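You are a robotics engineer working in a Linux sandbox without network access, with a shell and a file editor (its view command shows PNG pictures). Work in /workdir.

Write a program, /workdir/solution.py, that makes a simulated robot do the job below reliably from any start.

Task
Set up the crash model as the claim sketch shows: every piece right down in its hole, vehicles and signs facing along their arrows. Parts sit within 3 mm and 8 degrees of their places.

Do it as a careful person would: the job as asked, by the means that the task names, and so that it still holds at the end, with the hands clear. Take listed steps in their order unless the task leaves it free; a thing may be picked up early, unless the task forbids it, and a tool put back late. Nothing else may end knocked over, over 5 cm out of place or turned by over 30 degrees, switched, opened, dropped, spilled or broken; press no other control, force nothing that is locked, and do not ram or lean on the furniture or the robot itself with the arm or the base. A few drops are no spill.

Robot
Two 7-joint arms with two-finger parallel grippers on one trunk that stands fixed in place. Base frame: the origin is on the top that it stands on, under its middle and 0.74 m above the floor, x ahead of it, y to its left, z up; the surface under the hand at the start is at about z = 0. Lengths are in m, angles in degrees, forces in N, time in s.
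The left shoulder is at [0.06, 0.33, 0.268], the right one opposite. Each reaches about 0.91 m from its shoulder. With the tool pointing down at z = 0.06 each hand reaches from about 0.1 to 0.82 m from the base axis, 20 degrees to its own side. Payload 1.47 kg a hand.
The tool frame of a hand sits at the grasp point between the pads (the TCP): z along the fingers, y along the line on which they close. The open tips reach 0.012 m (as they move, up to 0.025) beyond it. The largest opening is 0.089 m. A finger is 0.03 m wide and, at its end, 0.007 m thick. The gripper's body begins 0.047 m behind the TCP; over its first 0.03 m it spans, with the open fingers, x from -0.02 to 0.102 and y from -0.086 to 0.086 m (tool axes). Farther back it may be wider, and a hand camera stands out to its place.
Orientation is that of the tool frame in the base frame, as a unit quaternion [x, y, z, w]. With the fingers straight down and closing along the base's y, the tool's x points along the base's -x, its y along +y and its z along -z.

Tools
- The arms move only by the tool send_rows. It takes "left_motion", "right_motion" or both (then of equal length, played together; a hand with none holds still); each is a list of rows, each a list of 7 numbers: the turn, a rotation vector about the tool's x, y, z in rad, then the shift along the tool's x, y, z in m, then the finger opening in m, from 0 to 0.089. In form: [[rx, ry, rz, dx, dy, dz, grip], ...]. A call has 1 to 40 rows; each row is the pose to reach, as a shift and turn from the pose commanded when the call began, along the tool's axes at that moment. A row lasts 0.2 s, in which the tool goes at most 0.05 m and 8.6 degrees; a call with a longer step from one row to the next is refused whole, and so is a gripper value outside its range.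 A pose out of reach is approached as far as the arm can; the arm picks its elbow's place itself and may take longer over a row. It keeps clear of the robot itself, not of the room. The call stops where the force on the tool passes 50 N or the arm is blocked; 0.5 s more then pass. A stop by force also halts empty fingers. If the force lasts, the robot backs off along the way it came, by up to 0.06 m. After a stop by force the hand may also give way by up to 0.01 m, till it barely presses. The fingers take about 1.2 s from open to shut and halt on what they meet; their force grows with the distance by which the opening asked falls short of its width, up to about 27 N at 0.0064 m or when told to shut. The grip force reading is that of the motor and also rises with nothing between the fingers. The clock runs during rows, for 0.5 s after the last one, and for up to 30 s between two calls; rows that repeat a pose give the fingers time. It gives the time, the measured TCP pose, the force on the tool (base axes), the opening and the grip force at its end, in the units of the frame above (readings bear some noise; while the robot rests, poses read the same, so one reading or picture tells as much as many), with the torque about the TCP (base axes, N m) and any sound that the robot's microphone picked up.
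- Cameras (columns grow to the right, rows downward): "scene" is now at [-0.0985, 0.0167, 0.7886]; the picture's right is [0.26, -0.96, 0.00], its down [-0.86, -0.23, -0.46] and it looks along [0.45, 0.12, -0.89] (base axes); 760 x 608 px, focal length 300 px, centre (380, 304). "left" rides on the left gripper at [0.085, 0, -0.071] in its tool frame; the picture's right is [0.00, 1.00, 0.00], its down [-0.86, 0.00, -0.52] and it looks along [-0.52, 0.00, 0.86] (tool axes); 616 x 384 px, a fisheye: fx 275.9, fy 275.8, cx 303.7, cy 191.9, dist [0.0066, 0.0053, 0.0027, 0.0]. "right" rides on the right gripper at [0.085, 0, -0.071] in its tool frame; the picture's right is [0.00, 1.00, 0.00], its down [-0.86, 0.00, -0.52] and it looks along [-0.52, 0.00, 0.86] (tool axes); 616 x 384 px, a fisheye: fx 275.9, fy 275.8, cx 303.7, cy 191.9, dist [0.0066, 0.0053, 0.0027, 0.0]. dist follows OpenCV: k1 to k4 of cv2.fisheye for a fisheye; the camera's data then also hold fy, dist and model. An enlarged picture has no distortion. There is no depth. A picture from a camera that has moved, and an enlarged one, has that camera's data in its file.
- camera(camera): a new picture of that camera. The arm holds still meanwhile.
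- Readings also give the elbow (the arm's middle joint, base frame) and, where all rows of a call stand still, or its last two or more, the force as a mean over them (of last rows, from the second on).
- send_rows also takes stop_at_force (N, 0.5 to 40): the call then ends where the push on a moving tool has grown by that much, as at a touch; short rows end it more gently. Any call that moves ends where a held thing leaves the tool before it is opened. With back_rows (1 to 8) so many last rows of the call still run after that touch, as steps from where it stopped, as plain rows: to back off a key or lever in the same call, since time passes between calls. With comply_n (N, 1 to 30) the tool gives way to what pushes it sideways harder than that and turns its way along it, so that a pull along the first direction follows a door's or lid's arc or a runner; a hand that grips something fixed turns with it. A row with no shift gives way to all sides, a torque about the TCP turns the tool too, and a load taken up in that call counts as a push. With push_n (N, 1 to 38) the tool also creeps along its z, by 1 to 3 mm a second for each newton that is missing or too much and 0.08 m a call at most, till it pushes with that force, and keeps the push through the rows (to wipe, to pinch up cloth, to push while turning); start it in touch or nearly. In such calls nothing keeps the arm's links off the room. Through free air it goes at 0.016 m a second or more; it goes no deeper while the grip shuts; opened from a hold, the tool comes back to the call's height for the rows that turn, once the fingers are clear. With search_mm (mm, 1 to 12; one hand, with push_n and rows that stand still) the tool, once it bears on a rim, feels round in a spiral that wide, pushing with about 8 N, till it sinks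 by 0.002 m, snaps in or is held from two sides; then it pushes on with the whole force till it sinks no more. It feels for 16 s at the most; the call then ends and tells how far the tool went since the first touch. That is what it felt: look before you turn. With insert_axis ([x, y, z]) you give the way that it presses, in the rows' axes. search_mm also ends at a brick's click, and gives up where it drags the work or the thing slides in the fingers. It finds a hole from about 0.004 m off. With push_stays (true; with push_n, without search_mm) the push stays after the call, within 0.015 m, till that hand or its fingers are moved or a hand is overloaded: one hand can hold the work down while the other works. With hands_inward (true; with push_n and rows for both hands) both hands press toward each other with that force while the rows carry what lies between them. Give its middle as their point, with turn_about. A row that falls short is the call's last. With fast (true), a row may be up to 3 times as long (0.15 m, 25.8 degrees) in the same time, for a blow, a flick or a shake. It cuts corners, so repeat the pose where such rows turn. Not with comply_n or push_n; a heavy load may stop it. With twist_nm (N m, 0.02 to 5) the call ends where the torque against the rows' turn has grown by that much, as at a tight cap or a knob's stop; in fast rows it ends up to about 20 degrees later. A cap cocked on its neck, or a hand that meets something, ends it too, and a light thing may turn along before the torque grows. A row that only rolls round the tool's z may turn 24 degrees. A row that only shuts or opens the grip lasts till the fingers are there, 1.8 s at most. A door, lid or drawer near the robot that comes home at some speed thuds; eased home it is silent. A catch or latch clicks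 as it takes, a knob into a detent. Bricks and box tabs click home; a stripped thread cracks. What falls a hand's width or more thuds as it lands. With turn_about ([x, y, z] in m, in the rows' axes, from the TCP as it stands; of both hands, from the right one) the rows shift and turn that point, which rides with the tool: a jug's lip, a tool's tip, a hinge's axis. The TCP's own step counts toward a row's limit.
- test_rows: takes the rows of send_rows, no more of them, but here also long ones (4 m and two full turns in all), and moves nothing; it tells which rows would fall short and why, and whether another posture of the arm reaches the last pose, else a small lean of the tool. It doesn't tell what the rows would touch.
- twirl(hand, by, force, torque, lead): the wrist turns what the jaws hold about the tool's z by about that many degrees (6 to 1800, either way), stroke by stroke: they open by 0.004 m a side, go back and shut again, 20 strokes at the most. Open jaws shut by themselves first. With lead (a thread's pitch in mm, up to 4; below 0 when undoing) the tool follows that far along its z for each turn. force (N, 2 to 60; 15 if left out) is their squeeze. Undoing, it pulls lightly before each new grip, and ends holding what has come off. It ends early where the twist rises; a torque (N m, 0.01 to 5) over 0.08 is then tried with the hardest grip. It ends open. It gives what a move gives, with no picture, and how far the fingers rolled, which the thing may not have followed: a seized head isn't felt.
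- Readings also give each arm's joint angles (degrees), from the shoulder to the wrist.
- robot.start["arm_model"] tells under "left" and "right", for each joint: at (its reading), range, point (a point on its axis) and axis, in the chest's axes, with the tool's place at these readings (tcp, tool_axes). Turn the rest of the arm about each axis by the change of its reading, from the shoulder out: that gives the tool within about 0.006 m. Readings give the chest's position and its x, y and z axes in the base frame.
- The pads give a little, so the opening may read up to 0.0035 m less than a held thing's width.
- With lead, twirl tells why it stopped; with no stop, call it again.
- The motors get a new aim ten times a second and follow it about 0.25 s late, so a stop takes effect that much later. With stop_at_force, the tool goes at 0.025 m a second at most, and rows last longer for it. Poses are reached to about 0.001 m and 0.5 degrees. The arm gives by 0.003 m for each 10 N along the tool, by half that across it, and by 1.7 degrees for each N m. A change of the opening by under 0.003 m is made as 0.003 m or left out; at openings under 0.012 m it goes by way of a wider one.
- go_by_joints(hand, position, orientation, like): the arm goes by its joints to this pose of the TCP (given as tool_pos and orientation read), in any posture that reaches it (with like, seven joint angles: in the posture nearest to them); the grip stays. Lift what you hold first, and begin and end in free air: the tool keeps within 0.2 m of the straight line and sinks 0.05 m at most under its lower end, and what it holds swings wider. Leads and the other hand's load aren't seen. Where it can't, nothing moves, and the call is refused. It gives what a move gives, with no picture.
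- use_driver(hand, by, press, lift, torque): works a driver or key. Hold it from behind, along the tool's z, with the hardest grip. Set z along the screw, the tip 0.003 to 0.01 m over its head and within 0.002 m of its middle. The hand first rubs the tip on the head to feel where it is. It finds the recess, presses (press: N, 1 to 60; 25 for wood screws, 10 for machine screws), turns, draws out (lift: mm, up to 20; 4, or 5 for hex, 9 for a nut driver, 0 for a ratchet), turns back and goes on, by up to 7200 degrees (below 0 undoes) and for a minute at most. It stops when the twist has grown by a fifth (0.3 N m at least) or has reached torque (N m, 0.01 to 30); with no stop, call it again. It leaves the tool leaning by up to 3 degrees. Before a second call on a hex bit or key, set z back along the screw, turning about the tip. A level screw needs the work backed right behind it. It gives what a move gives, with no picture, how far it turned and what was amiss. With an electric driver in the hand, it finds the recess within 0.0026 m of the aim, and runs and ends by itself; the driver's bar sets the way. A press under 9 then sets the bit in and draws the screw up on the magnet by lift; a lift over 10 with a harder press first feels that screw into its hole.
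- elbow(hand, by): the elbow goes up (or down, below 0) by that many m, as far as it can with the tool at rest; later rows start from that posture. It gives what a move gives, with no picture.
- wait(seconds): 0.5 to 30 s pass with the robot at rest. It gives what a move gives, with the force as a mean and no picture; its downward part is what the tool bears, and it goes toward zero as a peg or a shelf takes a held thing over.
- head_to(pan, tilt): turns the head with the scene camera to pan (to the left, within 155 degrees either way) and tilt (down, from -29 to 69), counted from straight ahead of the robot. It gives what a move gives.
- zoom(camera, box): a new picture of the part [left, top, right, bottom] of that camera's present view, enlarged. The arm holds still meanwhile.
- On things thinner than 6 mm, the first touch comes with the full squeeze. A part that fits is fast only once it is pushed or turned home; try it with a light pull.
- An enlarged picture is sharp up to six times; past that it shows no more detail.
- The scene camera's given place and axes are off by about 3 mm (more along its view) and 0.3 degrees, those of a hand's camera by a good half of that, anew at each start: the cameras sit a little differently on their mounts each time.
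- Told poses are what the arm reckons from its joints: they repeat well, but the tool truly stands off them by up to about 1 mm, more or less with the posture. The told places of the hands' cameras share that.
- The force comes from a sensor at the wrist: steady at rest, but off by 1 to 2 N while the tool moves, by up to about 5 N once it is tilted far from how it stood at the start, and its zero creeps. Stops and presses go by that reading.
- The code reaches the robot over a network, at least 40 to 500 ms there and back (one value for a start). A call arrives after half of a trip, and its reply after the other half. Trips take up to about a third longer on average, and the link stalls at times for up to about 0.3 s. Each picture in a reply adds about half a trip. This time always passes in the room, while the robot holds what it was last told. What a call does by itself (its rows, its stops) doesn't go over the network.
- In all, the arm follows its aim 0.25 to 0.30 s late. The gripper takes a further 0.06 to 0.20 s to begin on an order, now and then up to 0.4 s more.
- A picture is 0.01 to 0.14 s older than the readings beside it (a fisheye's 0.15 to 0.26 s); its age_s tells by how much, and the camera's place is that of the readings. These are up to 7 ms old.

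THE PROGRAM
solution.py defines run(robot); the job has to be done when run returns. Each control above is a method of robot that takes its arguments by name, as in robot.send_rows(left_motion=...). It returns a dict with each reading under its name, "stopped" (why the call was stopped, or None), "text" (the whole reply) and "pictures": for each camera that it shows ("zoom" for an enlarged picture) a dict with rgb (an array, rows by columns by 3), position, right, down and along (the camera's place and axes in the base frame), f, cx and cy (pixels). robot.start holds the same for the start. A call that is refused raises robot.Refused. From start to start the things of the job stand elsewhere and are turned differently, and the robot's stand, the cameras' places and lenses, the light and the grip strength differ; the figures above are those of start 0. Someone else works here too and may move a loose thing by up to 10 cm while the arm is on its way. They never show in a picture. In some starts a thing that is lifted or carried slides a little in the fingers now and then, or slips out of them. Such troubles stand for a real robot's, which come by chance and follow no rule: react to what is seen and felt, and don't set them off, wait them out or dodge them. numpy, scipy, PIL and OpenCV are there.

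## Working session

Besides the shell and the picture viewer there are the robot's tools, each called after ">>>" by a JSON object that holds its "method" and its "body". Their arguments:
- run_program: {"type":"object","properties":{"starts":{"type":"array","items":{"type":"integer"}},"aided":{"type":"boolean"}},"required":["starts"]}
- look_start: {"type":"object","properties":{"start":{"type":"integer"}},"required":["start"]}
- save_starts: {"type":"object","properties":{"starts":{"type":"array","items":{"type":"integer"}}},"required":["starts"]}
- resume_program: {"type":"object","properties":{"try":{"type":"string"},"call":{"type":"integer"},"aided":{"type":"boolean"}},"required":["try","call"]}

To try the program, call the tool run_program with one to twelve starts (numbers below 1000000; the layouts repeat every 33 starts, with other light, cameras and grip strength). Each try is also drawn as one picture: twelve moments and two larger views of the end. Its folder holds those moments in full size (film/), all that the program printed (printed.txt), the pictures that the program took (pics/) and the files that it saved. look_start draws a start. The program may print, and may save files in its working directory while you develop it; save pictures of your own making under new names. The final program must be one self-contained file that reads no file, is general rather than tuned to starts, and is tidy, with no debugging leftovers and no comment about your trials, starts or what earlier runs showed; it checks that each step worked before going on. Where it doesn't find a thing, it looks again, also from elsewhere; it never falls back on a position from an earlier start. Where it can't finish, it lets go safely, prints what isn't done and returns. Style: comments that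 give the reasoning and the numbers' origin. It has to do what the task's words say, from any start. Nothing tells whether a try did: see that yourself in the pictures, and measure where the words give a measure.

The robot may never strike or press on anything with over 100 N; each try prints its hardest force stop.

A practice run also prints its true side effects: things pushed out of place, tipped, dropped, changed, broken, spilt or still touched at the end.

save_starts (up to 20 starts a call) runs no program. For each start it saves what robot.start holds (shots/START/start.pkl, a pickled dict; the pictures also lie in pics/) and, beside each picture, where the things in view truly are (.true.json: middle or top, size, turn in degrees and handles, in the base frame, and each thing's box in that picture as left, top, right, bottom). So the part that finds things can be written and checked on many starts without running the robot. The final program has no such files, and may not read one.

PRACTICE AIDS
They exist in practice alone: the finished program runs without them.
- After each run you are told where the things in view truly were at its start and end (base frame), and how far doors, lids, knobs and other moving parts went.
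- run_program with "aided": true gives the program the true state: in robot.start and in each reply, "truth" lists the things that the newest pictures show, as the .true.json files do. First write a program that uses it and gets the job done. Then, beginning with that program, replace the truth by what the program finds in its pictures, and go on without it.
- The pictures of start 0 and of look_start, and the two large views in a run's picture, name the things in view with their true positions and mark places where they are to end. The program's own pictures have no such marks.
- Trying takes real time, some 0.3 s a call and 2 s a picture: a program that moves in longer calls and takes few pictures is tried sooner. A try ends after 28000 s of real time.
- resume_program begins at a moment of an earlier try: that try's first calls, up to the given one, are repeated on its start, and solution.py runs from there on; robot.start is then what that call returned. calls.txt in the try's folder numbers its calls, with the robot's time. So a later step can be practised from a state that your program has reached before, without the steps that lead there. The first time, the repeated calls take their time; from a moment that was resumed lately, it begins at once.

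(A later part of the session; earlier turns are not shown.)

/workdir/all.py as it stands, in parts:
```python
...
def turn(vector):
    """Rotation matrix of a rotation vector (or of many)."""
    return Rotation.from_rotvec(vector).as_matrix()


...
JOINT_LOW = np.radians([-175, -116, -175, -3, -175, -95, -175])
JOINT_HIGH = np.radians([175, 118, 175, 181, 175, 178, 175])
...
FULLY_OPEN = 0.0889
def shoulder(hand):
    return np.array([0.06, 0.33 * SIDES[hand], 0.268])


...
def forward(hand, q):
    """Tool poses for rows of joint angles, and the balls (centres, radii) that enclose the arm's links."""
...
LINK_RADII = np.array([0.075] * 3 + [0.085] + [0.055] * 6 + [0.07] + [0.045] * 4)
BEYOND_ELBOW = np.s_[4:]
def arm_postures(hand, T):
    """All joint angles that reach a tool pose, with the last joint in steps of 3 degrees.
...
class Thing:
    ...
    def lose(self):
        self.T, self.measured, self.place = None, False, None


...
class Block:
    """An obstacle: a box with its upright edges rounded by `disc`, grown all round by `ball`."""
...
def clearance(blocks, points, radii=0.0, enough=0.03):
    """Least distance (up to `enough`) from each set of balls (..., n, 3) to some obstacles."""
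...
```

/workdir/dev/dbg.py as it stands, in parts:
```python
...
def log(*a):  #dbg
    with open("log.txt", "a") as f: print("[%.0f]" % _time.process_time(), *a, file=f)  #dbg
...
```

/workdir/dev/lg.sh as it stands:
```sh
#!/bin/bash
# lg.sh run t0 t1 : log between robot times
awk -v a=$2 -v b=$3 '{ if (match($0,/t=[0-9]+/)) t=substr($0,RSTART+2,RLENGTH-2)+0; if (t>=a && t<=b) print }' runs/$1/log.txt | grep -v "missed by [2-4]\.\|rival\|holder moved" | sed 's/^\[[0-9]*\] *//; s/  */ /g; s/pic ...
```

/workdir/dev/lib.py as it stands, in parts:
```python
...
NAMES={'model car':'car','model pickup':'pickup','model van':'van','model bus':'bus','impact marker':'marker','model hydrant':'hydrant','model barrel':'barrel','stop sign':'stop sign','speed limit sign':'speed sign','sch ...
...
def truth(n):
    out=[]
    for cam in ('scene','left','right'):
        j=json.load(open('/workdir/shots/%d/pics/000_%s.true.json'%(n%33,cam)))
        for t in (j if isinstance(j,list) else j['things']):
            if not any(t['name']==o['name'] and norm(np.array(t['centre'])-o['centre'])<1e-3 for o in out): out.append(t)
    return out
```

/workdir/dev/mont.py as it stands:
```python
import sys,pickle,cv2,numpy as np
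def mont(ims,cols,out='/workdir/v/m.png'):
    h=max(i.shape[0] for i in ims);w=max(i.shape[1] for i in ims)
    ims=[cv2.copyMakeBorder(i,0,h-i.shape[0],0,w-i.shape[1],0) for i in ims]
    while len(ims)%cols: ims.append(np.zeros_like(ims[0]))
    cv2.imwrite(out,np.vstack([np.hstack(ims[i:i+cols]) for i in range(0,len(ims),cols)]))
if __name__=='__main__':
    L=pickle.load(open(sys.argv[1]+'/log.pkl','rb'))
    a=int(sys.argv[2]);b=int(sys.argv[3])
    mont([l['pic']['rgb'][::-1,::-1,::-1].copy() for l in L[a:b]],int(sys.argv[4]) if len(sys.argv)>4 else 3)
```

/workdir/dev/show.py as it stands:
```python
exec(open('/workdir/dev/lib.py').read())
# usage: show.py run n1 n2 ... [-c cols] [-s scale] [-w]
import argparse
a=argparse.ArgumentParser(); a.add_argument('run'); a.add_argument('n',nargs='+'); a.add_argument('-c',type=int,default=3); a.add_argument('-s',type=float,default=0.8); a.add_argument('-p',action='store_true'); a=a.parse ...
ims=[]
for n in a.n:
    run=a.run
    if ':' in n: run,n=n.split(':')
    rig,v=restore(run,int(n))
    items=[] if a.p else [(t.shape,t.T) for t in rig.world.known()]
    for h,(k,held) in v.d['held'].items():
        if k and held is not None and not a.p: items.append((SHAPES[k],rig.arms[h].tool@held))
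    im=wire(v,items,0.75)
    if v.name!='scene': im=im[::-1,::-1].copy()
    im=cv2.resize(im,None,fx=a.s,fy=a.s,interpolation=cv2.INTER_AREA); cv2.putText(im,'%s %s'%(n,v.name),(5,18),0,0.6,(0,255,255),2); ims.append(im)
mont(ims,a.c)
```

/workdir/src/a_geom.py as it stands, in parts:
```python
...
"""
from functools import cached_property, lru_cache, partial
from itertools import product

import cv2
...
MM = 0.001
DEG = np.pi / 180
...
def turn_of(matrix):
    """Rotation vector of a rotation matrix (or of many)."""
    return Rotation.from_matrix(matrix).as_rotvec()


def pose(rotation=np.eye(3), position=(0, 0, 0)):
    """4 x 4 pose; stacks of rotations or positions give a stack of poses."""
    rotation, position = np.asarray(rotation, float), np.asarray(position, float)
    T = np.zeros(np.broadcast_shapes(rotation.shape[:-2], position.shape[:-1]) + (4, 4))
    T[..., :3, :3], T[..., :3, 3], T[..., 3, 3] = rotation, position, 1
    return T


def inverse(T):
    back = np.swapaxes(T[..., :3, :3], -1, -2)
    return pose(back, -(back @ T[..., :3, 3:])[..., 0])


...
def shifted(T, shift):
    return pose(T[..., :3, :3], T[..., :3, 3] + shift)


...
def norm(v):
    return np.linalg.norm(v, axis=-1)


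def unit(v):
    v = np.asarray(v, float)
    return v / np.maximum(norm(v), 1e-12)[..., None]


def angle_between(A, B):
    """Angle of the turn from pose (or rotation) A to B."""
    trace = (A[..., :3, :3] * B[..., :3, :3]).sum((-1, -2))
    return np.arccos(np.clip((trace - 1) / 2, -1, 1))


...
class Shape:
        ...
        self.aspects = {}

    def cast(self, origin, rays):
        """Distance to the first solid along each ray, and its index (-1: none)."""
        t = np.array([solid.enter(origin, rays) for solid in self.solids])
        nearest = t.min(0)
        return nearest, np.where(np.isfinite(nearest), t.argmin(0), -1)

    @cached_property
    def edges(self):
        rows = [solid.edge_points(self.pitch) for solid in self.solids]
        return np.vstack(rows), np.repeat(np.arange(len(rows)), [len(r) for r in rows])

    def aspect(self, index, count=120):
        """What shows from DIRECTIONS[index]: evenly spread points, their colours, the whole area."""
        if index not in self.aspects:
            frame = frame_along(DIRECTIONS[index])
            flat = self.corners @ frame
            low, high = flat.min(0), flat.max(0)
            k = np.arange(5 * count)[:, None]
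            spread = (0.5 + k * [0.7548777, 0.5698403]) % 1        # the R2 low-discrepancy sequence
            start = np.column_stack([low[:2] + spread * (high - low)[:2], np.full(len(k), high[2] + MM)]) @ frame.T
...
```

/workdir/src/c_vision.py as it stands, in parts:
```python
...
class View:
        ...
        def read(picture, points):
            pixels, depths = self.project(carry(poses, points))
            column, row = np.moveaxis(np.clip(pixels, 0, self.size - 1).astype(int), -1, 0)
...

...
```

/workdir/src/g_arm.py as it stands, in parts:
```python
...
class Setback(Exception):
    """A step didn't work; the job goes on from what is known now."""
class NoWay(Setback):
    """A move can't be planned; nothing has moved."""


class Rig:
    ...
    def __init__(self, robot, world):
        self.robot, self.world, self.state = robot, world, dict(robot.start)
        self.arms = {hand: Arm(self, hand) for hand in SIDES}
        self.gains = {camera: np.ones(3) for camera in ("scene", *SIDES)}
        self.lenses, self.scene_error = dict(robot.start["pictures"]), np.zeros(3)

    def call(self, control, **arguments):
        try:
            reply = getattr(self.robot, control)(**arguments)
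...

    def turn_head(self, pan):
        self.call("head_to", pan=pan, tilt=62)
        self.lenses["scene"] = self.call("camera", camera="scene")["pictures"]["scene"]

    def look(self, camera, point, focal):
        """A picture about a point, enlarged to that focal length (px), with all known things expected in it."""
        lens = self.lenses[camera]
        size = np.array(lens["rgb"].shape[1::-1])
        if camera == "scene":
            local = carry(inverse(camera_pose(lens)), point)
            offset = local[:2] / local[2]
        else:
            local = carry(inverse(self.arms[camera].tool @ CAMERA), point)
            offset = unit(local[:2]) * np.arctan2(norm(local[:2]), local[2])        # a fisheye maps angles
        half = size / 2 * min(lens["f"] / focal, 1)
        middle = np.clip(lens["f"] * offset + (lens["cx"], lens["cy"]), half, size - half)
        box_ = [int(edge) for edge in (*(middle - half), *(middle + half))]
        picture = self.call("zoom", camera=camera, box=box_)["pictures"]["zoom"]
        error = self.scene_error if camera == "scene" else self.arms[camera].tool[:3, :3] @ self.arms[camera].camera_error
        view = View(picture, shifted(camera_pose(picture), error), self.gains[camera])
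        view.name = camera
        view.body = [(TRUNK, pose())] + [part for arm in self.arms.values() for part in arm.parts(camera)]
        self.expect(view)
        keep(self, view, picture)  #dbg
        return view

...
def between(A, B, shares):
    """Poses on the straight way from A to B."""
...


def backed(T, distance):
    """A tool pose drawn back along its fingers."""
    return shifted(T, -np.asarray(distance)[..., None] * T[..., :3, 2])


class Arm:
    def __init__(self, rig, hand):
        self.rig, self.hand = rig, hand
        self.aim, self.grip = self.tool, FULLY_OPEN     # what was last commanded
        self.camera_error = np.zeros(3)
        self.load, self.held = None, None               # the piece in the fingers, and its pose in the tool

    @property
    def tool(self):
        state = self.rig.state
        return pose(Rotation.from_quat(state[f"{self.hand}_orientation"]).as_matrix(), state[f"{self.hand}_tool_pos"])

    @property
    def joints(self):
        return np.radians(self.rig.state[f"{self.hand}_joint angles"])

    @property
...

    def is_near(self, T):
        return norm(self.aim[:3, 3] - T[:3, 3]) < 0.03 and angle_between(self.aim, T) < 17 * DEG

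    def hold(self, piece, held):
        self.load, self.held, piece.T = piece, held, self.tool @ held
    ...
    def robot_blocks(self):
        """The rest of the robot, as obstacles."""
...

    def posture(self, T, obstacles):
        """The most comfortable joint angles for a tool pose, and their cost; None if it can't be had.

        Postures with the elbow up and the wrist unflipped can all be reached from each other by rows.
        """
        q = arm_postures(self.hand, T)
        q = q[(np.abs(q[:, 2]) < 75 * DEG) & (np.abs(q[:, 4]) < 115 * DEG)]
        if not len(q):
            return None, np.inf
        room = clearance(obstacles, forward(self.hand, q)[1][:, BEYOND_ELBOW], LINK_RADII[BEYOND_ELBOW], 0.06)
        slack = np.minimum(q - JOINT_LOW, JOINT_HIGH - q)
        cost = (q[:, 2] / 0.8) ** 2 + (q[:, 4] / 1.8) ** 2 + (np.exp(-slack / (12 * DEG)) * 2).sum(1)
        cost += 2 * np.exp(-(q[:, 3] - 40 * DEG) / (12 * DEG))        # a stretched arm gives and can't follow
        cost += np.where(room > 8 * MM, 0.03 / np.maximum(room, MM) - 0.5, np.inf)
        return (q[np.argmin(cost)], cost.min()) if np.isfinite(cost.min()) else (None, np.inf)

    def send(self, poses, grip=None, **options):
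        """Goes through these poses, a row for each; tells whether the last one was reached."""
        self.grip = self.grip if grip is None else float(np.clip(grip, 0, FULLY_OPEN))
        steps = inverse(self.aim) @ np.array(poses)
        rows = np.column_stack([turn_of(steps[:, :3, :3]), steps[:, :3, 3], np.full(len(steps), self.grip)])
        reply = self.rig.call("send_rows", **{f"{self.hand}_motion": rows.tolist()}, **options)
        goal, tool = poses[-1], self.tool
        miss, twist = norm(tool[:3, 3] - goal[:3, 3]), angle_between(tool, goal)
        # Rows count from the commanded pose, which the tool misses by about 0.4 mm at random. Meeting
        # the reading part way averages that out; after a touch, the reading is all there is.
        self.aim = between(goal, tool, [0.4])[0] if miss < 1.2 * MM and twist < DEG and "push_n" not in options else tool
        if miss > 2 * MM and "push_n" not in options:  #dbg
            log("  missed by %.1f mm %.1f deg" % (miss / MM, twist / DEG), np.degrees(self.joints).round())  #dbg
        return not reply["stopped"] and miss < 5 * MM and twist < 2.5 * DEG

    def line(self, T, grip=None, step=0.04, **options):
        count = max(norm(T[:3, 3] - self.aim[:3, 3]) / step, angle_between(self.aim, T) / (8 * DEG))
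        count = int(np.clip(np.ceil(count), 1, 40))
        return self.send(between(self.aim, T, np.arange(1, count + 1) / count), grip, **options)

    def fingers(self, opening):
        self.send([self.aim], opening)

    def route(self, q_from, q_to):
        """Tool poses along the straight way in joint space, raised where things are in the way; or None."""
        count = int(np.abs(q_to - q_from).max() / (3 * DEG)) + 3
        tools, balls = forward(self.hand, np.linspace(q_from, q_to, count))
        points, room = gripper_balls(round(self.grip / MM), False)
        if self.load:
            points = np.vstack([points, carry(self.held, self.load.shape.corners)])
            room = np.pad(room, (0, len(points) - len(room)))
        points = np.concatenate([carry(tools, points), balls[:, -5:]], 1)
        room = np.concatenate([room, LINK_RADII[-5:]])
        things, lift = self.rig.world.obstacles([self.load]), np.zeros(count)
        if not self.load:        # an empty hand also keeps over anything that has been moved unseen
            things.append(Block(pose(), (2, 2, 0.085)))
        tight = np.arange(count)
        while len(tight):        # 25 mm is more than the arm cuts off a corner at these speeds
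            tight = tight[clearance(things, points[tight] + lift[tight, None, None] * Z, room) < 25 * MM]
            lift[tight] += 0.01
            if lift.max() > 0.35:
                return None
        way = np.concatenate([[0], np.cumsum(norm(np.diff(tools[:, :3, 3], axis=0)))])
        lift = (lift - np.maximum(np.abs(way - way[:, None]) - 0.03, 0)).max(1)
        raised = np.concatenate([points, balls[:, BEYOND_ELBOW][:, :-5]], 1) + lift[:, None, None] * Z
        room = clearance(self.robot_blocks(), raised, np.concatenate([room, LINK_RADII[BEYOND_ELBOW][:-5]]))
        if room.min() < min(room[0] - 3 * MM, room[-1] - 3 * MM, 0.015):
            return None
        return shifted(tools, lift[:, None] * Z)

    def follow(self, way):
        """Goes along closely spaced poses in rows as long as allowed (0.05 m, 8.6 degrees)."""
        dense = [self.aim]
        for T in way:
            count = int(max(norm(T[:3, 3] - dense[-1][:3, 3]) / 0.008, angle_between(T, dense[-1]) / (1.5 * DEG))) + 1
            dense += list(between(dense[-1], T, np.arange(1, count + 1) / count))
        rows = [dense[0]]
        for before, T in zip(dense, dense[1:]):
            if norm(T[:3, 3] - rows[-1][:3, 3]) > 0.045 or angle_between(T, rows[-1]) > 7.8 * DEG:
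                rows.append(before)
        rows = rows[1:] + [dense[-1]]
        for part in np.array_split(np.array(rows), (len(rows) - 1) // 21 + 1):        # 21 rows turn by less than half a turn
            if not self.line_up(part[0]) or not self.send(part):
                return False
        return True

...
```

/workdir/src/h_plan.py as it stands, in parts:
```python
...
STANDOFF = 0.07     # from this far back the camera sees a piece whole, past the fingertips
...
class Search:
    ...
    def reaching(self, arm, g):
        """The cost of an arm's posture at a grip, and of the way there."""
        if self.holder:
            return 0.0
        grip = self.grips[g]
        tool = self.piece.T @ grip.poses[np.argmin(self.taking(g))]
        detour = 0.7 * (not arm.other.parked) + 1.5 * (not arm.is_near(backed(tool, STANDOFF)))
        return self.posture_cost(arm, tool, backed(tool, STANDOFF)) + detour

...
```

```bash
cd /workdir; for r in 013_start1 013_start13 013_start22; do echo == $r; grep -h "MOVE\|in hand\|check:\|pushed\|SETBACK" runs/$r/log.txt | sed 's/^\[[0-9]*\] *//' | awk '/^MOVE/{printf "\n%s %s %s %s:",$2,$3,$4,$5; next} /in hand/{printf " %s",$4; next} /pushed/{printf " L%s",$3; next} /check/{printf " C%s",$3; next} {printf " %s",$0}'; echo; done; ls runs/013_start1/pics | wc -l; wc -l runs/013_start1/calls.txt; sed -n 100,125p runs/013_start1/calls.txt | cut -c1-200
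```

```text
== 013_start1

car up 1.00 left: 0.89 0.93 0.89 L-0.5 C0.82
pickup up 1.00 left: 0.90 0.85 0.93 L-0.0 C0.86
van up 0.94 left: 0.89 0.77 0.76 L0.1 C0.82
bus up 0.96 left: 0.90 0.90 0.91 L0.2 C0.94
marker up 1.00 left: 0.93 0.85 0.75 L1.5 C0.81
hydrant up 1.00 left: 0.91 0.86 0.94 L0.4 C0.87
barrel up 1.00 left: 0.38 0.76 0.72 L8.6 0.75 L6.5 0.75 L11.2 0.35 L11.7 SETBACK the barrel didn't stay
barrel up -0.13 left: SETBACK no free way
barrel up -0.13 left: SETBACK no free way
barrel up -0.13 left: SETBACK no free way
barrel up -0.13 left: SETBACK no free way
barrel up -0.13 left: SETBACK no free way
barrel up -0.13 left: SETBACK no free way
barrel up -0.13 left: SETBACK no free way
barrel up 1.00 right: 0.94 0.98 0.94 L-0.7 C0.93
stop sign up 1.00: 0.80 0.81 0.84 L1.4 C0.89
stop sign up 1.00: 0.67 0.82 0.72 L-1.8 C0.95
speed sign up 1.00: 0.94 0.84 0.92 L0.4 C0.91
school sign up 1.00: 0.80 0.58 0.76 L0.3 C0.84
tree up 1.00 left: 0.88 0.95 0.86 L1.3 C0.89
tree up 1.00 left: 0.91 0.84 0.85 L0.9 C0.94
lamp up 1.00 left: 0.89 0.84 0.89 L0.3 C0.94
== 013_start13

car up 0.00 left: SETBACK no free way
car up 0.00 left: SETBACK no free way
car up 0.00 left: SETBACK no free way
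car up 0.00 left: SETBACK no free way
car up 0.00 left: SETBACK no free way
car up 0.00 left: SETBACK no free way
car up 0.00 left: SETBACK no free way
car up 0.00 left: SETBACK no free way
car up 0.00 left: SETBACK no free way
pickup up -0.11 right: 0.82 0.77
pickup up -0.11 left: 0.74 0.69 0.81 L-0.3 C0.74
van up 0.94 left: SETBACK the arm didn't get there
van up 0.94 left: SETBACK the arm didn't get there
van up 0.94 left: SETBACK the arm didn't get there
van up 0.94 left: SETBACK the arm didn't get there
van up 0.94 left: SETBACK the arm didn't get there
van up 0.94 left: SETBACK the arm didn't get there
van up 0.94 left: SETBACK the arm didn't get there
van up 0.94 left: SETBACK the arm didn't get there
van up 0.94 left: SETBACK the arm didn't get there
bus up 0.96 left: 0.84 0.48 0.88 L0.2 C0.90
marker up 1.00 left: 0.95 0.77 0.78 L1.4 C0.80
hydrant up 1.00 left: 0.96 0.91 0.91 L0.3 C0.98
barrel up 1.00 left: SETBACK go_by_joints was refused: it found no way there; nothing moved
barrel up 1.00 left: SETBACK go_by_joints was refused: it found no way there; nothing moved
barrel up 1.00 left: SETBACK go_by_joints was refused: it found no way there; nothing moved
barrel up 1.00 left: SETBACK go_by_joints was refused: it found no way there; nothing moved
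barrel up 1.00 left: 0.89 0.92 0.88 L-0.5 C0.83
barrel up 1.00 left: 0.89 0.90 0.92 L-0.5 C0.85
stop sign up 1.00: 0.70 0.60 0.72 L1.7 C0.90
stop sign up 1.00: 0.83 0.82 0.75 L-0.4 C0.88
speed sign up 1.00: 0.78 0.87 0.87 L-0.3 C0.85
school sign up 1.00: 0.88 0.58 0.71 L0.1 C0.80
tree up 1.00 left: 0.87 0.87 0.81 L-0.1 C0.95
tree up 1.00 left: 0.91 0.91 0.91 L0.5 C0.89
lamp up 1.00 left: 0.92 0.80 0.92 L5.8 0.88 L2.5 C0.91
== 013_start22

car up 1.00 right: 0.83 0.80 0.77 L-0.8 C0.74
pickup up 1.00 left: SETBACK go_by_joints was refused: it found no way there; nothing moved
pickup up 1.00 left: 0.87 0.84 0.83 L-0.6 C0.80
van up 0.94 right: 0.80 0.31 0.37 L-0.4 C0.86
bus up 0.96 left: 0.84 0.84 0.83 L0.3 C0.87
marker up 1.00 left: 0.82 0.64 0.55 L8.8 0.53 L9.2 0.58 L8.8 0.52 L8.4 C0.32
hydrant up 1.00 left: 0.95 0.55 0.94 L0.5 C0.99
barrel up 1.00 left: 0.88 0.72 0.81 L2.1 C0.92
barrel up 1.00 left: 0.89 0.90 0.93 L-0.7 C0.91
stop sign up 1.00: 0.70 0.53 0.74 L1.0 C0.94
stop sign up 1.00: 0.69 0.77 0.79 L1.6 C0.89
stop sign up 1.00: 0.81 0.81 0.81 L-0.2 C0.92
speed sign up 1.00: 0.83 0.69 0.78 L1.2 C0.91
school sign up 1.00: 0.72 0.63 0.76 L1.1 SETBACK the school sign didn't stay
school sign up 1.00: 0.68 0.66 0.75 L1.3 SETBACK the school sign didn't stay
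school sign up 1.00: 0.73 0.73 0.79 L1.0 C0.80
tree up 1.00 right: 0.90 0.87 0.90 L1.0 C0.91
tree up 1.00 right: 0.94 0.92 0.92 L0.5 C0.93
lamp up 1.00 right: 0.89 0.78 0.91 L-2.1 C0.83
258
355 runs/013_start1/calls.txt
100 220.8 s send_rows
101 222.4 s send_rows
102 223.9 s send_rows
103 224.9 s send_rows
104 225.1 s zoom
105 228.9 s send_rows
106 229.1 s zoom
107 230.7 s send_rows
108 230.8 s zoom
109 232.0 s send_rows
110 234.7 s send_rows
111 236.4 s send_rows
112 237.9 s send_rows
113 238.1 s zoom
114 245.6 s send_rows
115 245.7 s zoom
116 247.8 s send_rows
117 250.7 s send_rows
118 252.2 s send_rows
119 253.5 s send_rows
120 254.6 s send_rows
121 254.8 s zoom
122 258.4 s send_rows
123 258.6 s zoom
124 260.0 s send_rows
125 260.2 s zoom
```

```bash
cd /workdir; bash dev/lg.sh 013_start1 331 385 | head -40; echo; grep -n -B3 -A3 "share 0.31\|share 0.37" runs/013_start22/log.txt | cut -c1-150; grep -n -B2 "in hand: share 0.48" runs/013_start13/log.txt | cut -c1-150
```

```text
#65l t=331 slab: share 0.96 moved [ 0.87 -0.44 0.09] [0.04 0.02 0.02]
examined hydrant as hydrant 0.88 [280. 185.7 28.3] moved 0.7 up 1.00 gap -0.1 plain
check: share 0.87 [ 0.45 -0.46 0.96] [-1.64 -2.86 0.91]
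truth: err [-0. -0.3 -0.7] yaw 1 tilt 3/0 z 0.029
MOVE barrel up 1.00 left w15 tip [ -3. -12. 10.] lean -21/-20 cost 3.8 -> OWN t=331
#66l t=338 examined barrel as barrel 0.89 [ 407.2 -332.4 14.8] moved 4.7 up 1.00 gap -1.2 plain
truth: err [-1.8 3.6 -1.2] yaw 6 tilt 1/0 z 0.016
replan barrel up 1.00 left w15 tip [ -3. -12. 10.] lean -21/-20 cost 2.5 -> OWN
gripped True gap 14.8 of 15.0
#67l t=348 yaws ['83:0.38', '20:0.27', '28:0.26', '43:0.26', '56:0.23', '77:0.22']
in hand: share 0.38 moved [-1.74 -0.62 -1.29] [-2.98 3.12 -6.86]
truth: err [-0.5 3.4 0. ] yaw -1 tilt 5/0 z 0.061
put barrel up 1.00 left w15 tip [ -2. -11. 7.] lean -21/-16 cost 1.7 -> OWN
#68l t=352 slab: share 0.98 moved [-0.6 -0.03 0.39] [ 0.37 0.2 -0.33]
in hand: share 0.76 moved [-1.06 -0.08 -1.32] [ 0.71 -2.48 -5.09]
truth: err [ 2.6 -0.9 2.2] yaw -7 tilt 2/6 z 0.109
#69l t=353 slab: share 0.97 moved [ 0.51 -0.04 0.07] [-0.26 -0.07 0.24]
in hand: share 0.72 moved [0.61 0.19 0.4 ] [ 0.37 -0.07 1.12]
truth: err [ 2.2 -0.9 2.2] yaw -5 tilt 0/4 z 0.046
pushed: left 8.6 drift [ 1.22 0.73 -3.79] [ 0.45 -0.24 -0.07] force [0.2, -0.3, 5.5]
#70l t=358 slab: share 0.98 moved [ 0.36 -0.04 -0.06] [ 0.02 -0. 0.04]
in hand: share 0.75 moved [-0.08 0.22 -0.27] [ 0.14 -0.32 2.02]
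truth: err [ 2.9 -0.8 2. ] yaw -3 tilt 0/4 z 0.044
pushed: left 6.5 drift [ 1.73 -0.22 -5.19] [-0.03 -0.24 -0.11] force [0.5, 0.3, 7.6]
#71l t=363 slab: share 0.18 moved [ 0.99 -1.06 -0.03] [ 0.06 0.57 -0.09]
in hand: share 0.75 moved [ 0. 0.43 -0.34] [ 0.88 -0.53 1.96]
truth: err [ 1.8 -1.1 0.5] yaw -0 tilt 1/4 z 0.044
pushed: left 11.2 drift [ 0.01 0.04 -2.39] [-0.13 -0.22 0.01] force [-0.9, 0.5, 8.8]
#72l t=368 slab: share 0.98 moved [-2.74 1.4 -0.19] [ 0.02 -0.1 -0.47]
in hand: share 0.35 moved [-3.3 -1.28 1.01] [-1.06 2.14 -1.42]
truth: err [-1.1 -0.2 3. ] yaw -2 tilt 2/3 z 0.042
pushed: left 11.7 drift [-0.09 -0.06 -0.5 ] [-0.12 -0.22 0.02] force [0.0, -0.3, 5.5]
#73l t=376 slab: share 0.98 moved [-0.34 0.01 -0.1 ] [ 0. -0.06 -0.06]
examined barrel as barrel 0.00 [247.2 99.4 35.8] moved 10.8 up 0.94 gap -0.2 plain
SETBACK the barrel didn't stay
#74s t=380 #75s t=380 #76s t=380 #77s t=380 #78s t=380 #79s t=380 #80s t=380 #81s t=380 #82s t=380 #83s t=380 #84s t=380 #85s t=380 found barrel scene 0.83 [220. 105. 28.] up -0.08

227-[87]   put van up 0.94 right w24 tip [-2.  0. 22.] lean 9/-11 cost 0.2 -> OWN
228-[87]   picture 77 right t=301
229-[87]   slab: share 0.96 moved [ 3.89  0.06 -0.1 ] [-0.09 -0.34 -0.13]
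230:[87]   in hand: share 0.31 moved [-0.    3.02  0.47] [-0.22  0.22  0.66]
231-[87]       truth: err [ 3.4 -0.2 -1. ] yaw 1 tilt 0/1 z 0.116
232-[87]   picture 78 right t=303
233-[87]   slab: share 0.83 moved [0.12 0.05 0.4 ] [ 0.25 -0.03  0.03]
234:[87]   in hand: share 0.37 moved [ 0.47 -0.19  0.23] [-0.37  0.13  0.35]
235-[87]       truth: err [ 3.5  0.4 -0.5] yaw 0 tilt 0/1 z 0.052
236-[87]   pushed: left -0.4 drift [  1.93  -0.34 -12.76] [-0.41 -0.41 -0.04] force [-0.9, 1.0, 7.1]
237-[87]   missed by 3.7 mm 0.0 deg [  9. -13.  20. 147.  -6.  51. -57.]
228-[73]   picture 44 left t=288
229-[73]   slab: share 0.76 moved [-0.65  1.53 -0.17] [-0.07 -0.    0.1 ]
230:[73]   in hand: share 0.48 moved [-0.18 -1.08 -0.79] [-0.36 -1.55  0.62]
```

```bash
cd /workdir; python dev/show.py 013_start1 66 67 68 013_start22:76 013_start22:77 013_start22:78 -c 3 -s 0.8
```

```text
(no output)
```

View /workdir/v/m.png

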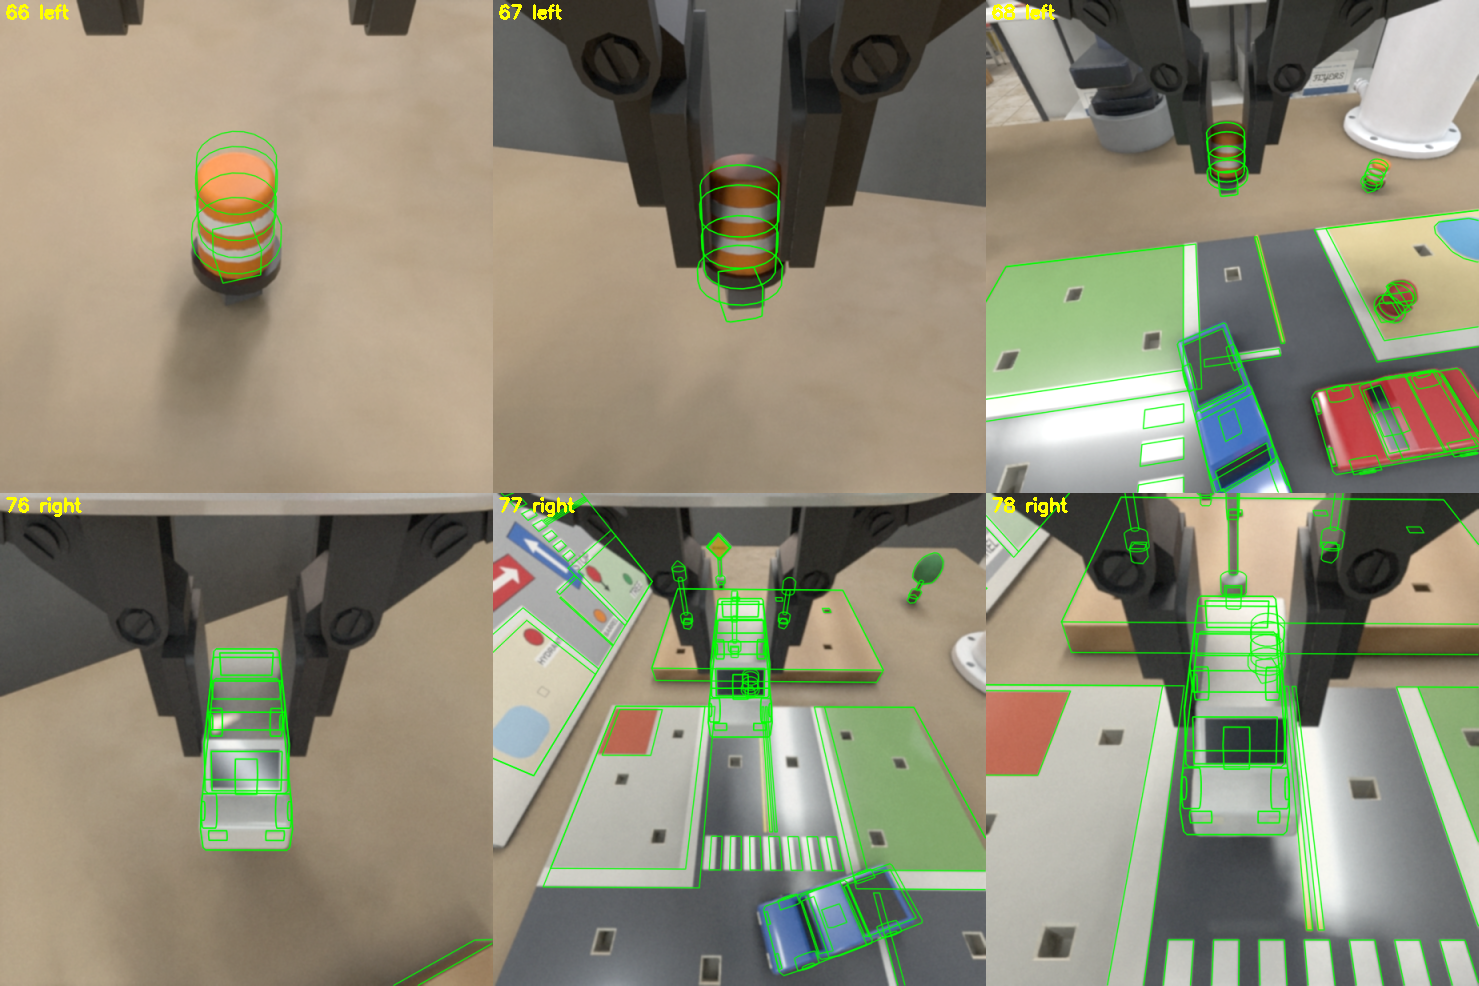

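```bash
cd /workdir; rm -rf src_bak2; cp -r src src_bak2; python - <<'EOF'
import re
p='src/g_arm.py'; s=open(p).read()

s=s.replace('''        self.lenses, self.scene_error = dict(robot.start["pictures"]), np.zeros(3)

''','''        self.lenses, self.scene_error = dict(robot.start["pictures"]), np.zeros(3)
        self.at_rest = True

''')
s=s.replace('''    def turn_head(self, pan):''','''    def rest(self):
        """Lets the arms come to rest. They trail their aim, and a picture is up to 0.26 s older than its readings."""
        if not self.at_rest:
            self.call("wait", seconds=0.5)
            self.at_rest = True
            for arm in self.arms.values():
                arm.take_bearings()

    def turn_head(self, pan):''')
s=s.replace('''        lens = self.lenses[camera]
''','''        self.rest()
        lens = self.lenses[camera]
''')
s=s.replace('''        self.load, self.held = None, None               # the piece in the fingers, and its pose in the tool
''','''        self.load, self.held = None, None               # the piece in the fingers, and its pose in the tool
        self.ruled_out = []                             # tool poses that this arm has failed to reach
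        # The robot keeps its links well clear of the shoulders, and no row leads behind the mast.
        self.keep_out = [Block(pose(position=shoulder(name)), (r, r, 0.095), r)
                         for name in SIDES for r in [0.1 if name == hand else 0.135]]
        self.keep_out.append(Block(pose(position=-0.58 * X), (0.5, 0.2, 1)))
''')
a=s.index('    def posture(self, T, obstacles):'); b=s.index('    def route(self')
s=s[:a]+'''    def posture(self, T, obstacles):
        """The most comfortable joint angles for a tool pose, and their cost; None if it can't be had.

        Postures with the elbow up and the wrist unflipped can all be reached from each other by rows.
        """
        q = arm_postures(self.hand, T)
        q = q[(np.abs(q[:, 2]) < 75 * DEG) & (q[:, 3] < 170 * DEG) & (np.abs(q[:, 4]) < 115 * DEG)]
        if not len(q) or any(are_near(T, failed) for failed in self.ruled_out):
            return None, np.inf
        links = forward(self.hand, q)[1][:, BEYOND_ELBOW]
        room = clearance(obstacles + self.keep_out, links, LINK_RADII[BEYOND_ELBOW], 0.06)
        slack = np.minimum(q - JOINT_LOW, JOINT_HIGH - q)
        cost = (q[:, 2] / 0.8) ** 2 + (q[:, 4] / 1.8) ** 2 + np.exp(-slack / (12 * DEG)) @ (2, 2, 2, 2, 2, 2, 6)
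        cost += 2 * np.exp(-(q[:, 3] - 40 * DEG) / (12 * DEG))        # a stretched arm gives and can't follow
        cost += np.where(room > 8 * MM, 0.03 / np.maximum(room, MM) - 0.5, np.inf)
        return (q[np.argmin(cost)], cost.min()) if np.isfinite(cost.min()) else (None, np.inf)

    def rows(self, poses):
        steps = inverse(self.aim) @ np.array(poses)
        turns = turn_of(steps[:, :3, :3])
        for k in range(1, len(turns)):        # past half a turn, a rotation vector must not flip round
            options = turns[k] + np.array([[0], [-2 * np.pi], [2 * np.pi]]) * unit(turns[k])
            turns[k] = options[np.argmin(norm(options - turns[k - 1]))]
        return {f"{self.hand}_motion": np.column_stack([turns, steps[:, :3, 3], np.full(len(steps), self.grip)]).tolist()}

    def send(self, poses, grip=None, **options):
        """Goes through these poses, a row for each; tells whether the last one was reached."""
        self.grip = self.grip if grip is None else float(np.clip(grip, 0, FULLY_OPEN))
        reply = self.rig.call("send_rows", **self.rows(poses), **options)
        self.rig.at_rest = False
        miss, twist = norm((self.tool - poses[-1])[:3, 3]), angle_between(self.tool, poses[-1])
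        arrived = not reply["stopped"] and miss < 7 * MM and twist < 3 * DEG        # it may still trail by some mm
        self.aim = poses[-1] if arrived else self.tool
        if not arrived and "push_n" not in options:  #dbg
            log("  missed by %.1f mm %.1f deg" % (miss / MM, twist / DEG), np.degrees(self.joints).round())  #dbg
        return arrived

    def take_bearings(self):
        """Rows count from the commanded pose, which a resting tool misses by about 0.4 mm at random.

        Meeting the reading part way averages that out; a larger gap means that the command was lost track of.
        """
        close = norm((self.tool - self.aim)[:3, 3]) < 1.2 * MM and angle_between(self.tool, self.aim) < DEG
        if not close:  #dbg
            log("  bearings", self.hand, (self.tool - self.aim)[:3, 3] / MM, "%.1f deg" % (angle_between(self.tool, self.aim) / DEG))  #dbg
        self.aim = between(self.aim, self.tool, [0.4 if close else 1])[0]

    def line(self, T, grip=None, step=0.04, **options):
        count = max(norm(T[:3, 3] - self.aim[:3, 3]) / step, angle_between(self.aim, T) / (8 * DEG))
        count = int(np.clip(np.ceil(count), 1, 40))
        return self.send(between(self.aim, T, np.arange(1, count + 1) / count), grip, **options)

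    def fingers(self, opening):
        self.send([self.aim], opening)

'''+s[b:]
s=s.replace('''    def is_near(self, T):
        return norm(self.aim[:3, 3] - T[:3, 3]) < 0.03 and angle_between(self.aim, T) < 17 * DEG

''','')
s=s.replace('''def backed(T, distance):''','''def are_near(A, B):
    return norm(A[:3, 3] - B[:3, 3]) < 0.03 and angle_between(A, B) < 17 * DEG


def backed(T, distance):''')
a=s.index('    def follow(self, way):'); b=s.index('    @property\n    def parking_pose')
s=s[:a]+'''    def routes(self, q):
        """Ways to a posture: straight, by way of the arm folded up, or by way of its parking pose."""
        yield self.route(self.joints, q)
        middle = (self.joints + q) / 2 * [1, 0, 0, 0, 0, 0, 1]
        folded = [middle + np.radians([lean, 0, 0, 115, 0, 65, 0]) for lean in (0, 25, -25, 50, -50, 80, -80)]
        for halfway in (*folded, self.parking_posture):
            legs = self.route(self.joints, halfway), self.route(halfway, q)
            if legs[0] is not None and legs[1] is not None:
                yield np.concatenate(legs)

    def in_rows(self, way):
        """Thins closely spaced poses out to rows as long as allowed (0.05 m, 8.6 degrees)."""
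        dense = [self.aim]
        for T in way:
            count = int(max(norm(T[:3, 3] - dense[-1][:3, 3]) / 0.008, angle_between(T, dense[-1]) / (1.5 * DEG))) + 1
            dense += list(between(dense[-1], T, np.arange(1, count + 1) / count))
        rows = [dense[0]]
        for before, T in zip(dense, dense[1:]):
            if norm(T[:3, 3] - rows[-1][:3, 3]) > 0.045 or angle_between(T, rows[-1]) > 7.8 * DEG:
                rows.append(before)
        return np.array(rows[1:] + [dense[-1]])

    def can_follow(self, way, then=()):
        """Asks the robot whether it would get through a way, and through some poses after it."""
        sparse = way[np.linspace(len(way) - 1, 0, min(len(way), 40 - len(then))).astype(int)[::-1]]
        try:
            text = self.rig.call("test_rows", **self.rows([*sparse, *then]))["text"]
        except Setback:        # too long to be tested, and so to be a good way
            return False
        if "fall short" in text:  #dbg
            log("  test of", len(sparse), "+", len(then), re.sub(r"(\\d+, )+", "..", text)[:200])  #dbg
        return "fall short" not in text

    def follow(self, way):
        for part in np.array_split(way, (len(way) - 1) // 21 + 1):        # 21 rows turn by less than half a turn
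            within_a_row = norm((part[0] - self.aim)[:3, 3]) < 0.049 and angle_between(part[0], self.aim) < 8.5 * DEG
            if not ((within_a_row or self.line(part[0])) and self.send(part)):
                return False
        return True

    def travel(self, T, grip=None, then=()):
        """Goes to a tool pose in free air, such that the poses `then` can be reached from there."""
        self.grip = self.grip if grip is None else min(grip, FULLY_OPEN)
        obstacles = self.rig.world.obstacles([self.load]) + self.robot_blocks()
        q, _ = self.posture(T, obstacles)
        for attempt in range(2 * (q is not None)):
            ways = islice((self.in_rows([*way, T]) for way in self.routes(q) if way is not None), 3)
            way = next((way for way in ways if self.can_follow(way, then)), None)
            arrived = way is not None and self.follow(way)
            self.check_load()
            if arrived:
                log("  posture off", np.degrees(self.joints - q).round(), "links %.0f mm" % (clearance(obstacles, forward(self.hand, self.joints)[1][BEYOND_ELBOW], LINK_RADII[BEYOND_ELBOW], 0.1) / MM))  #dbg
                return
            if attempt == 0 and not self.unwind(obstacles) and way is None:
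                break
        self.ruled_out += [T] * (T is not self.parking_pose)
        raise NoWay("the arm can't get there")

    def unwind(self, obstacles):
        """Where rows have led the arm into an awkward posture, it rises and takes a comfortable one; tells if it did."""
        q, _ = self.posture(self.tool, obstacles)
        if q is not None and np.abs(q - self.joints).max() < 35 * DEG:
            return False
        self.line(shifted(self.tool, Z * np.clip(0.25 - self.tool[2, 3], 0, 0.12)), stop_at_force=10)
        for T in between(self.tool, self.parking_pose, (0, 0.3, 0.6, 1)):
            q, _ = self.posture(T, obstacles)
            if q is not None:
                with suppress(Setback):
                    self.rig.call("go_by_joints", hand=self.hand, position=T[:3, 3].tolist(),
                                  orientation=Rotation.from_matrix(T[:3, :3]).as_quat().tolist(), like=np.degrees(q).tolist())
                    self.aim, self.rig.at_rest = self.tool, False
                    log("  unwound", np.degrees(self.joints).round())  #dbg
                    return True
        return False

    def check_load(self):
        """Shut fingers that have met tell that the piece has slipped out."""
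        if self.load:
            self.rig.rest()
            if self.gap < 2 * MM:
                piece, self.load = self.load, None
                piece.lose()
                raise Setback(f"the {piece.kind} slipped out")

'''+s[b:]
s=s.replace('''    @property
    def parking_pose(self):''','''    @cached_property
    def parking_pose(self):''')
s=s.replace('''    @property
    def parked(self):''','''    @cached_property
    def parking_posture(self):
        return self.posture(self.parking_pose, [])[0]

    @property
    def parked(self):''')
s=s.replace('''    """A move can't be planned; nothing has moved."""''','''    """An arm can't get to a pose; it stands in free air."""''')
open(p,'w').write(s)

p='src/a_geom.py'; s=open(p).read()
s=s.replace('''from functools import cached_property, lru_cache, partial
from itertools import product
''','''import re  #dbg
from contextlib import suppress
from functools import cached_property, lru_cache, partial
from itertools import islice, product
''')
open(p,'w').write(s)
p='src/h_plan.py'; s=open(p).read()
s=s.replace('(not arm.is_near(backed(tool, STANDOFF)))','(not are_near(arm.aim, backed(tool, STANDOFF)))')
open(p,'w').write(s)
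EOF
grep -n "is_near" src/*.py; cat runs/014_start1/log.txt | cut -c1-900 | tail -1
```

```text
src/j_job.py:64:            if plan.arm is arm and arm.is_near(backed(piece.T @ plan.grip, STANDOFF)):
[1] {'stopped': None, 'text': 'left hand would fall short: row 1, 2, 12, 13, 14, 15, 16, 17, 18, 19, 20, 21, 22, 23, 24, 25, 26, 27, 28, 29, 30, 31, 32, 33, 34, 35, 36, 37, 38, 39, 40 (row 1: the arm is stretched; short by 0.045 m and 0.0 degrees; no clear posture reaches the last pose from here)', 'left hand would fall short': 'row 1, 2, 12, 13, 14, 15, 16, 17, 18, 19, 20, 21, 22, 23, 24, 25, 26, 27, 28, 29, 30, 31, 32, 33, 34, 35, 36, 37, 38, 39, 40 (row 1: the arm is stretched; short by 0.045 m and 0.0 degrees; no clear posture reaches the last pose from here)', 'pictures': {}} 3.010383129119873
```

```bash
cd /workdir; cat > dev/t22.py <<'EOF'
exec(open('/workdir/dev/lib.py').read())
out=[]
for n in range(33):
    ts=truth(n); hs=[t for t in ts if 'holder' in t['name'] or 'tray' in t['name'] or 'rack' in t['name']]
    if n==0: print([t['name'] for t in ts])
    for t in ts:
        if t['name'] in NAMES and t['tilt']<3 and hs:
            h=min(hs,key=lambda h:norm(np.array(h['centre'])-t['centre']))
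            l=turn(Z*-h['yaw']*DEG)@(np.array(t['centre'])-h['centre'])
            if abs(l[0])<.12 and abs(l[1])<.12 and t['centre'][2]>0.024: out.append((NAMES[t['name']],(t['yaw']-h['yaw']+45)%90-45,tuple((l[:2]/MM/5).round()*5)))
from collections import Counter
print(Counter(round(o[1]) for o in out)); print(Counter(o[0] for o in out))
EOF
python dev/t22.py
```

```text
['model pickup', 'model car', 'model bus', 'model van', 'model barrel', 'model barrel', 'impact marker', 'stop sign', 'stop sign', 'speed limit sign', 'school sign', 'model street lamp', 'model tree', 'model tree', 'model piece holder', 'claim sketch']
Counter({0: 18})
Counter({'marker': 6, 'stop sign': 6, 'lamp': 6})
```

```bash
cd /workdir; python - <<'EOF'
import json
j=json.load(open('/workdir/shots/0/pics/000_scene.true.json'))
for t in (j if isinstance(j,list) else j['things']):
    if 'holder' in t['name'] or t['name'] in ('impact marker','stop sign','model street lamp','speed limit sign','school sign'): print(t)
EOF
grep -h "holder (" runs/01[123]*/log.txt | cut -c1-100 | head -30
```

```text
{'name': 'impact marker', 'centre': [0.315, -0.2, 0.04], 'size': [0.014, 0.014, 0.062], 'yaw': -90.0, 'tilt': 0, 'foot_top_z': [0.009, 0.071], 'box': [490, 313, 501, 325]}
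{'name': 'stop sign', 'centre': [0.375, -0.143, 0.046], 'size': [0.027, 0.014, 0.074], 'yaw': -90.0, 'tilt': 0, 'foot_top_z': [0.009, 0.083], 'box': [472, 288, 485, 302]}
{'name': 'stop sign', 'centre': [0.345, 0.361, 0.046], 'size': [0.027, 0.014, 0.074], 'yaw': -97.0, 'tilt': 0, 'foot_top_z': [0.009, 0.083], 'box': [300, 257, 311, 273]}
{'name': 'speed limit sign', 'centre': [0.358, 0.471, 0.046], 'size': [0.022, 0.014, 0.074], 'yaw': -97.0, 'tilt': 0, 'foot_top_z': [0.009, 0.083], 'box': [268, 246, 280, 262]}
{'name': 'school sign', 'centre': [0.484, -0.238, 0.039], 'size': [0.034, 0.014, 0.078], 'yaw': -153.0, 'tilt': 0, 'foot_top_z': [0.0, 0.078], 'box': [506, 264, 519, 281]}
{'name': 'model street lamp', 'centre': [0.435, -0.198, 0.05], 'size': [0.014, 0.014, 0.081], 'yaw': -90.0, 'tilt': 0, 'foot_top_z': [0.009, 0.09], 'box': [493, 273, 506, 289]}
{'name': 'model piece holder', 'centre': [0.34, -0.195, 0.009], 'size': [0.17, 0.24, 0.018], 'yaw': -90.0, 'tilt': 0, 'foot_top_z': [0.0, 0.018], 'box': [454, 274, 523, 364]}
[2] holder (array([380.98, 172.5 ,  17.03]), 'yaw 88.3 share 0.87')
[2] holder (array([ 393.66, -527.15,   18.13]), 'yaw -0.5 share 0.48')
[3] holder (array([ 374.05, -493.26,   17.58]), 'yaw 90.0 share 0.64')
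[2] holder (array([ 334.78, -233.64,   17.38]), 'yaw 88.5 share 0.81')
[2] holder (array([335.6 , 434.18,  18.68]), 'yaw 92.2 share 0.48')
[2] holder (array([335.64, 434.88,  18.61]), 'yaw 92.3 share 0.47')
[3] holder (array([341.2 , 435.89,  18.58]), 'yaw 91.7 share 0.58')
[2] holder (array([ 333.89, -291.39,   15.22]), 'yaw 90.9 share 0.78')
[2] holder (array([332.05, 321.69,  16.25]), 'yaw 94.2 share 0.73')
[2] holder (array([ 291.73, -323.03,   16.01]), 'yaw 92.5 share 0.79')
[2] holder (array([281.68, 281.36,  18.25]), 'yaw 90.1 share 0.50')
[2] holder (array([ 339.44, -197.46,   17.73]), 'yaw 89.9 share 0.78')
[2] holder (array([324.03, 411.36,  18.12]), 'yaw 89.8 share 0.70')
[2] holder (array([ 338.98, -193.01,   16.56]), 'yaw -88.3 share 0.73')
[3] holder (array([332.77, 428.2 ,  16.66]), 'yaw -90.2 share 0.81')
[2] holder (array([ 347.04, -184.29,   18.14]), 'yaw -92.1 share 0.87')
[3] holder (array([299.75, 456.55,  17.94]), 'yaw -80.4 share 0.66')
[2] holder (array([ 341.92, -198.31,   17.79]), 'yaw -89.8 share 0.78')
[3] holder (array([338.44, 430.51,  17.22]), 'yaw -89.7 share 0.77')
[2] holder (array([335.16, 230.14,  17.45]), 'yaw -90.2 share 0.81')
[3] holder (array([ 333.29, -400.42,   17.65]), 'yaw -90.2 share 0.72')
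[2] holder (array([ 334.73, -233.77,   17.24]), 'yaw -91.6 share 0.78')
[3] holder (array([345.06, 438.22,  18.53]), 'yaw -90.3 share 0.89')
[3] holder (array([282.54, 286.36,  17.7 ]), 'yaw -89.9 share 0.68')
[3] holder (array([ 291.58, -322.93,   16.24]), 'yaw -87.5 share 0.72')
[2] holder (array([ 339.  , -193.04,   16.53]), 'yaw -88.3 share 0.73')
[2] holder (array([332.81, 428.18,  16.63]), 'yaw -90.2 share 0.80')
[3] holder (array([ 347.04, -184.29,   18.14]), 'yaw -92.2 share 0.88')
[3] holder (array([299.81, 456.62,  17.9 ]), 'yaw -80.5 share 0.68')
[2] holder (array([335.15, 230.14,  17.45]), 'yaw -90.2 share 0.82')
```

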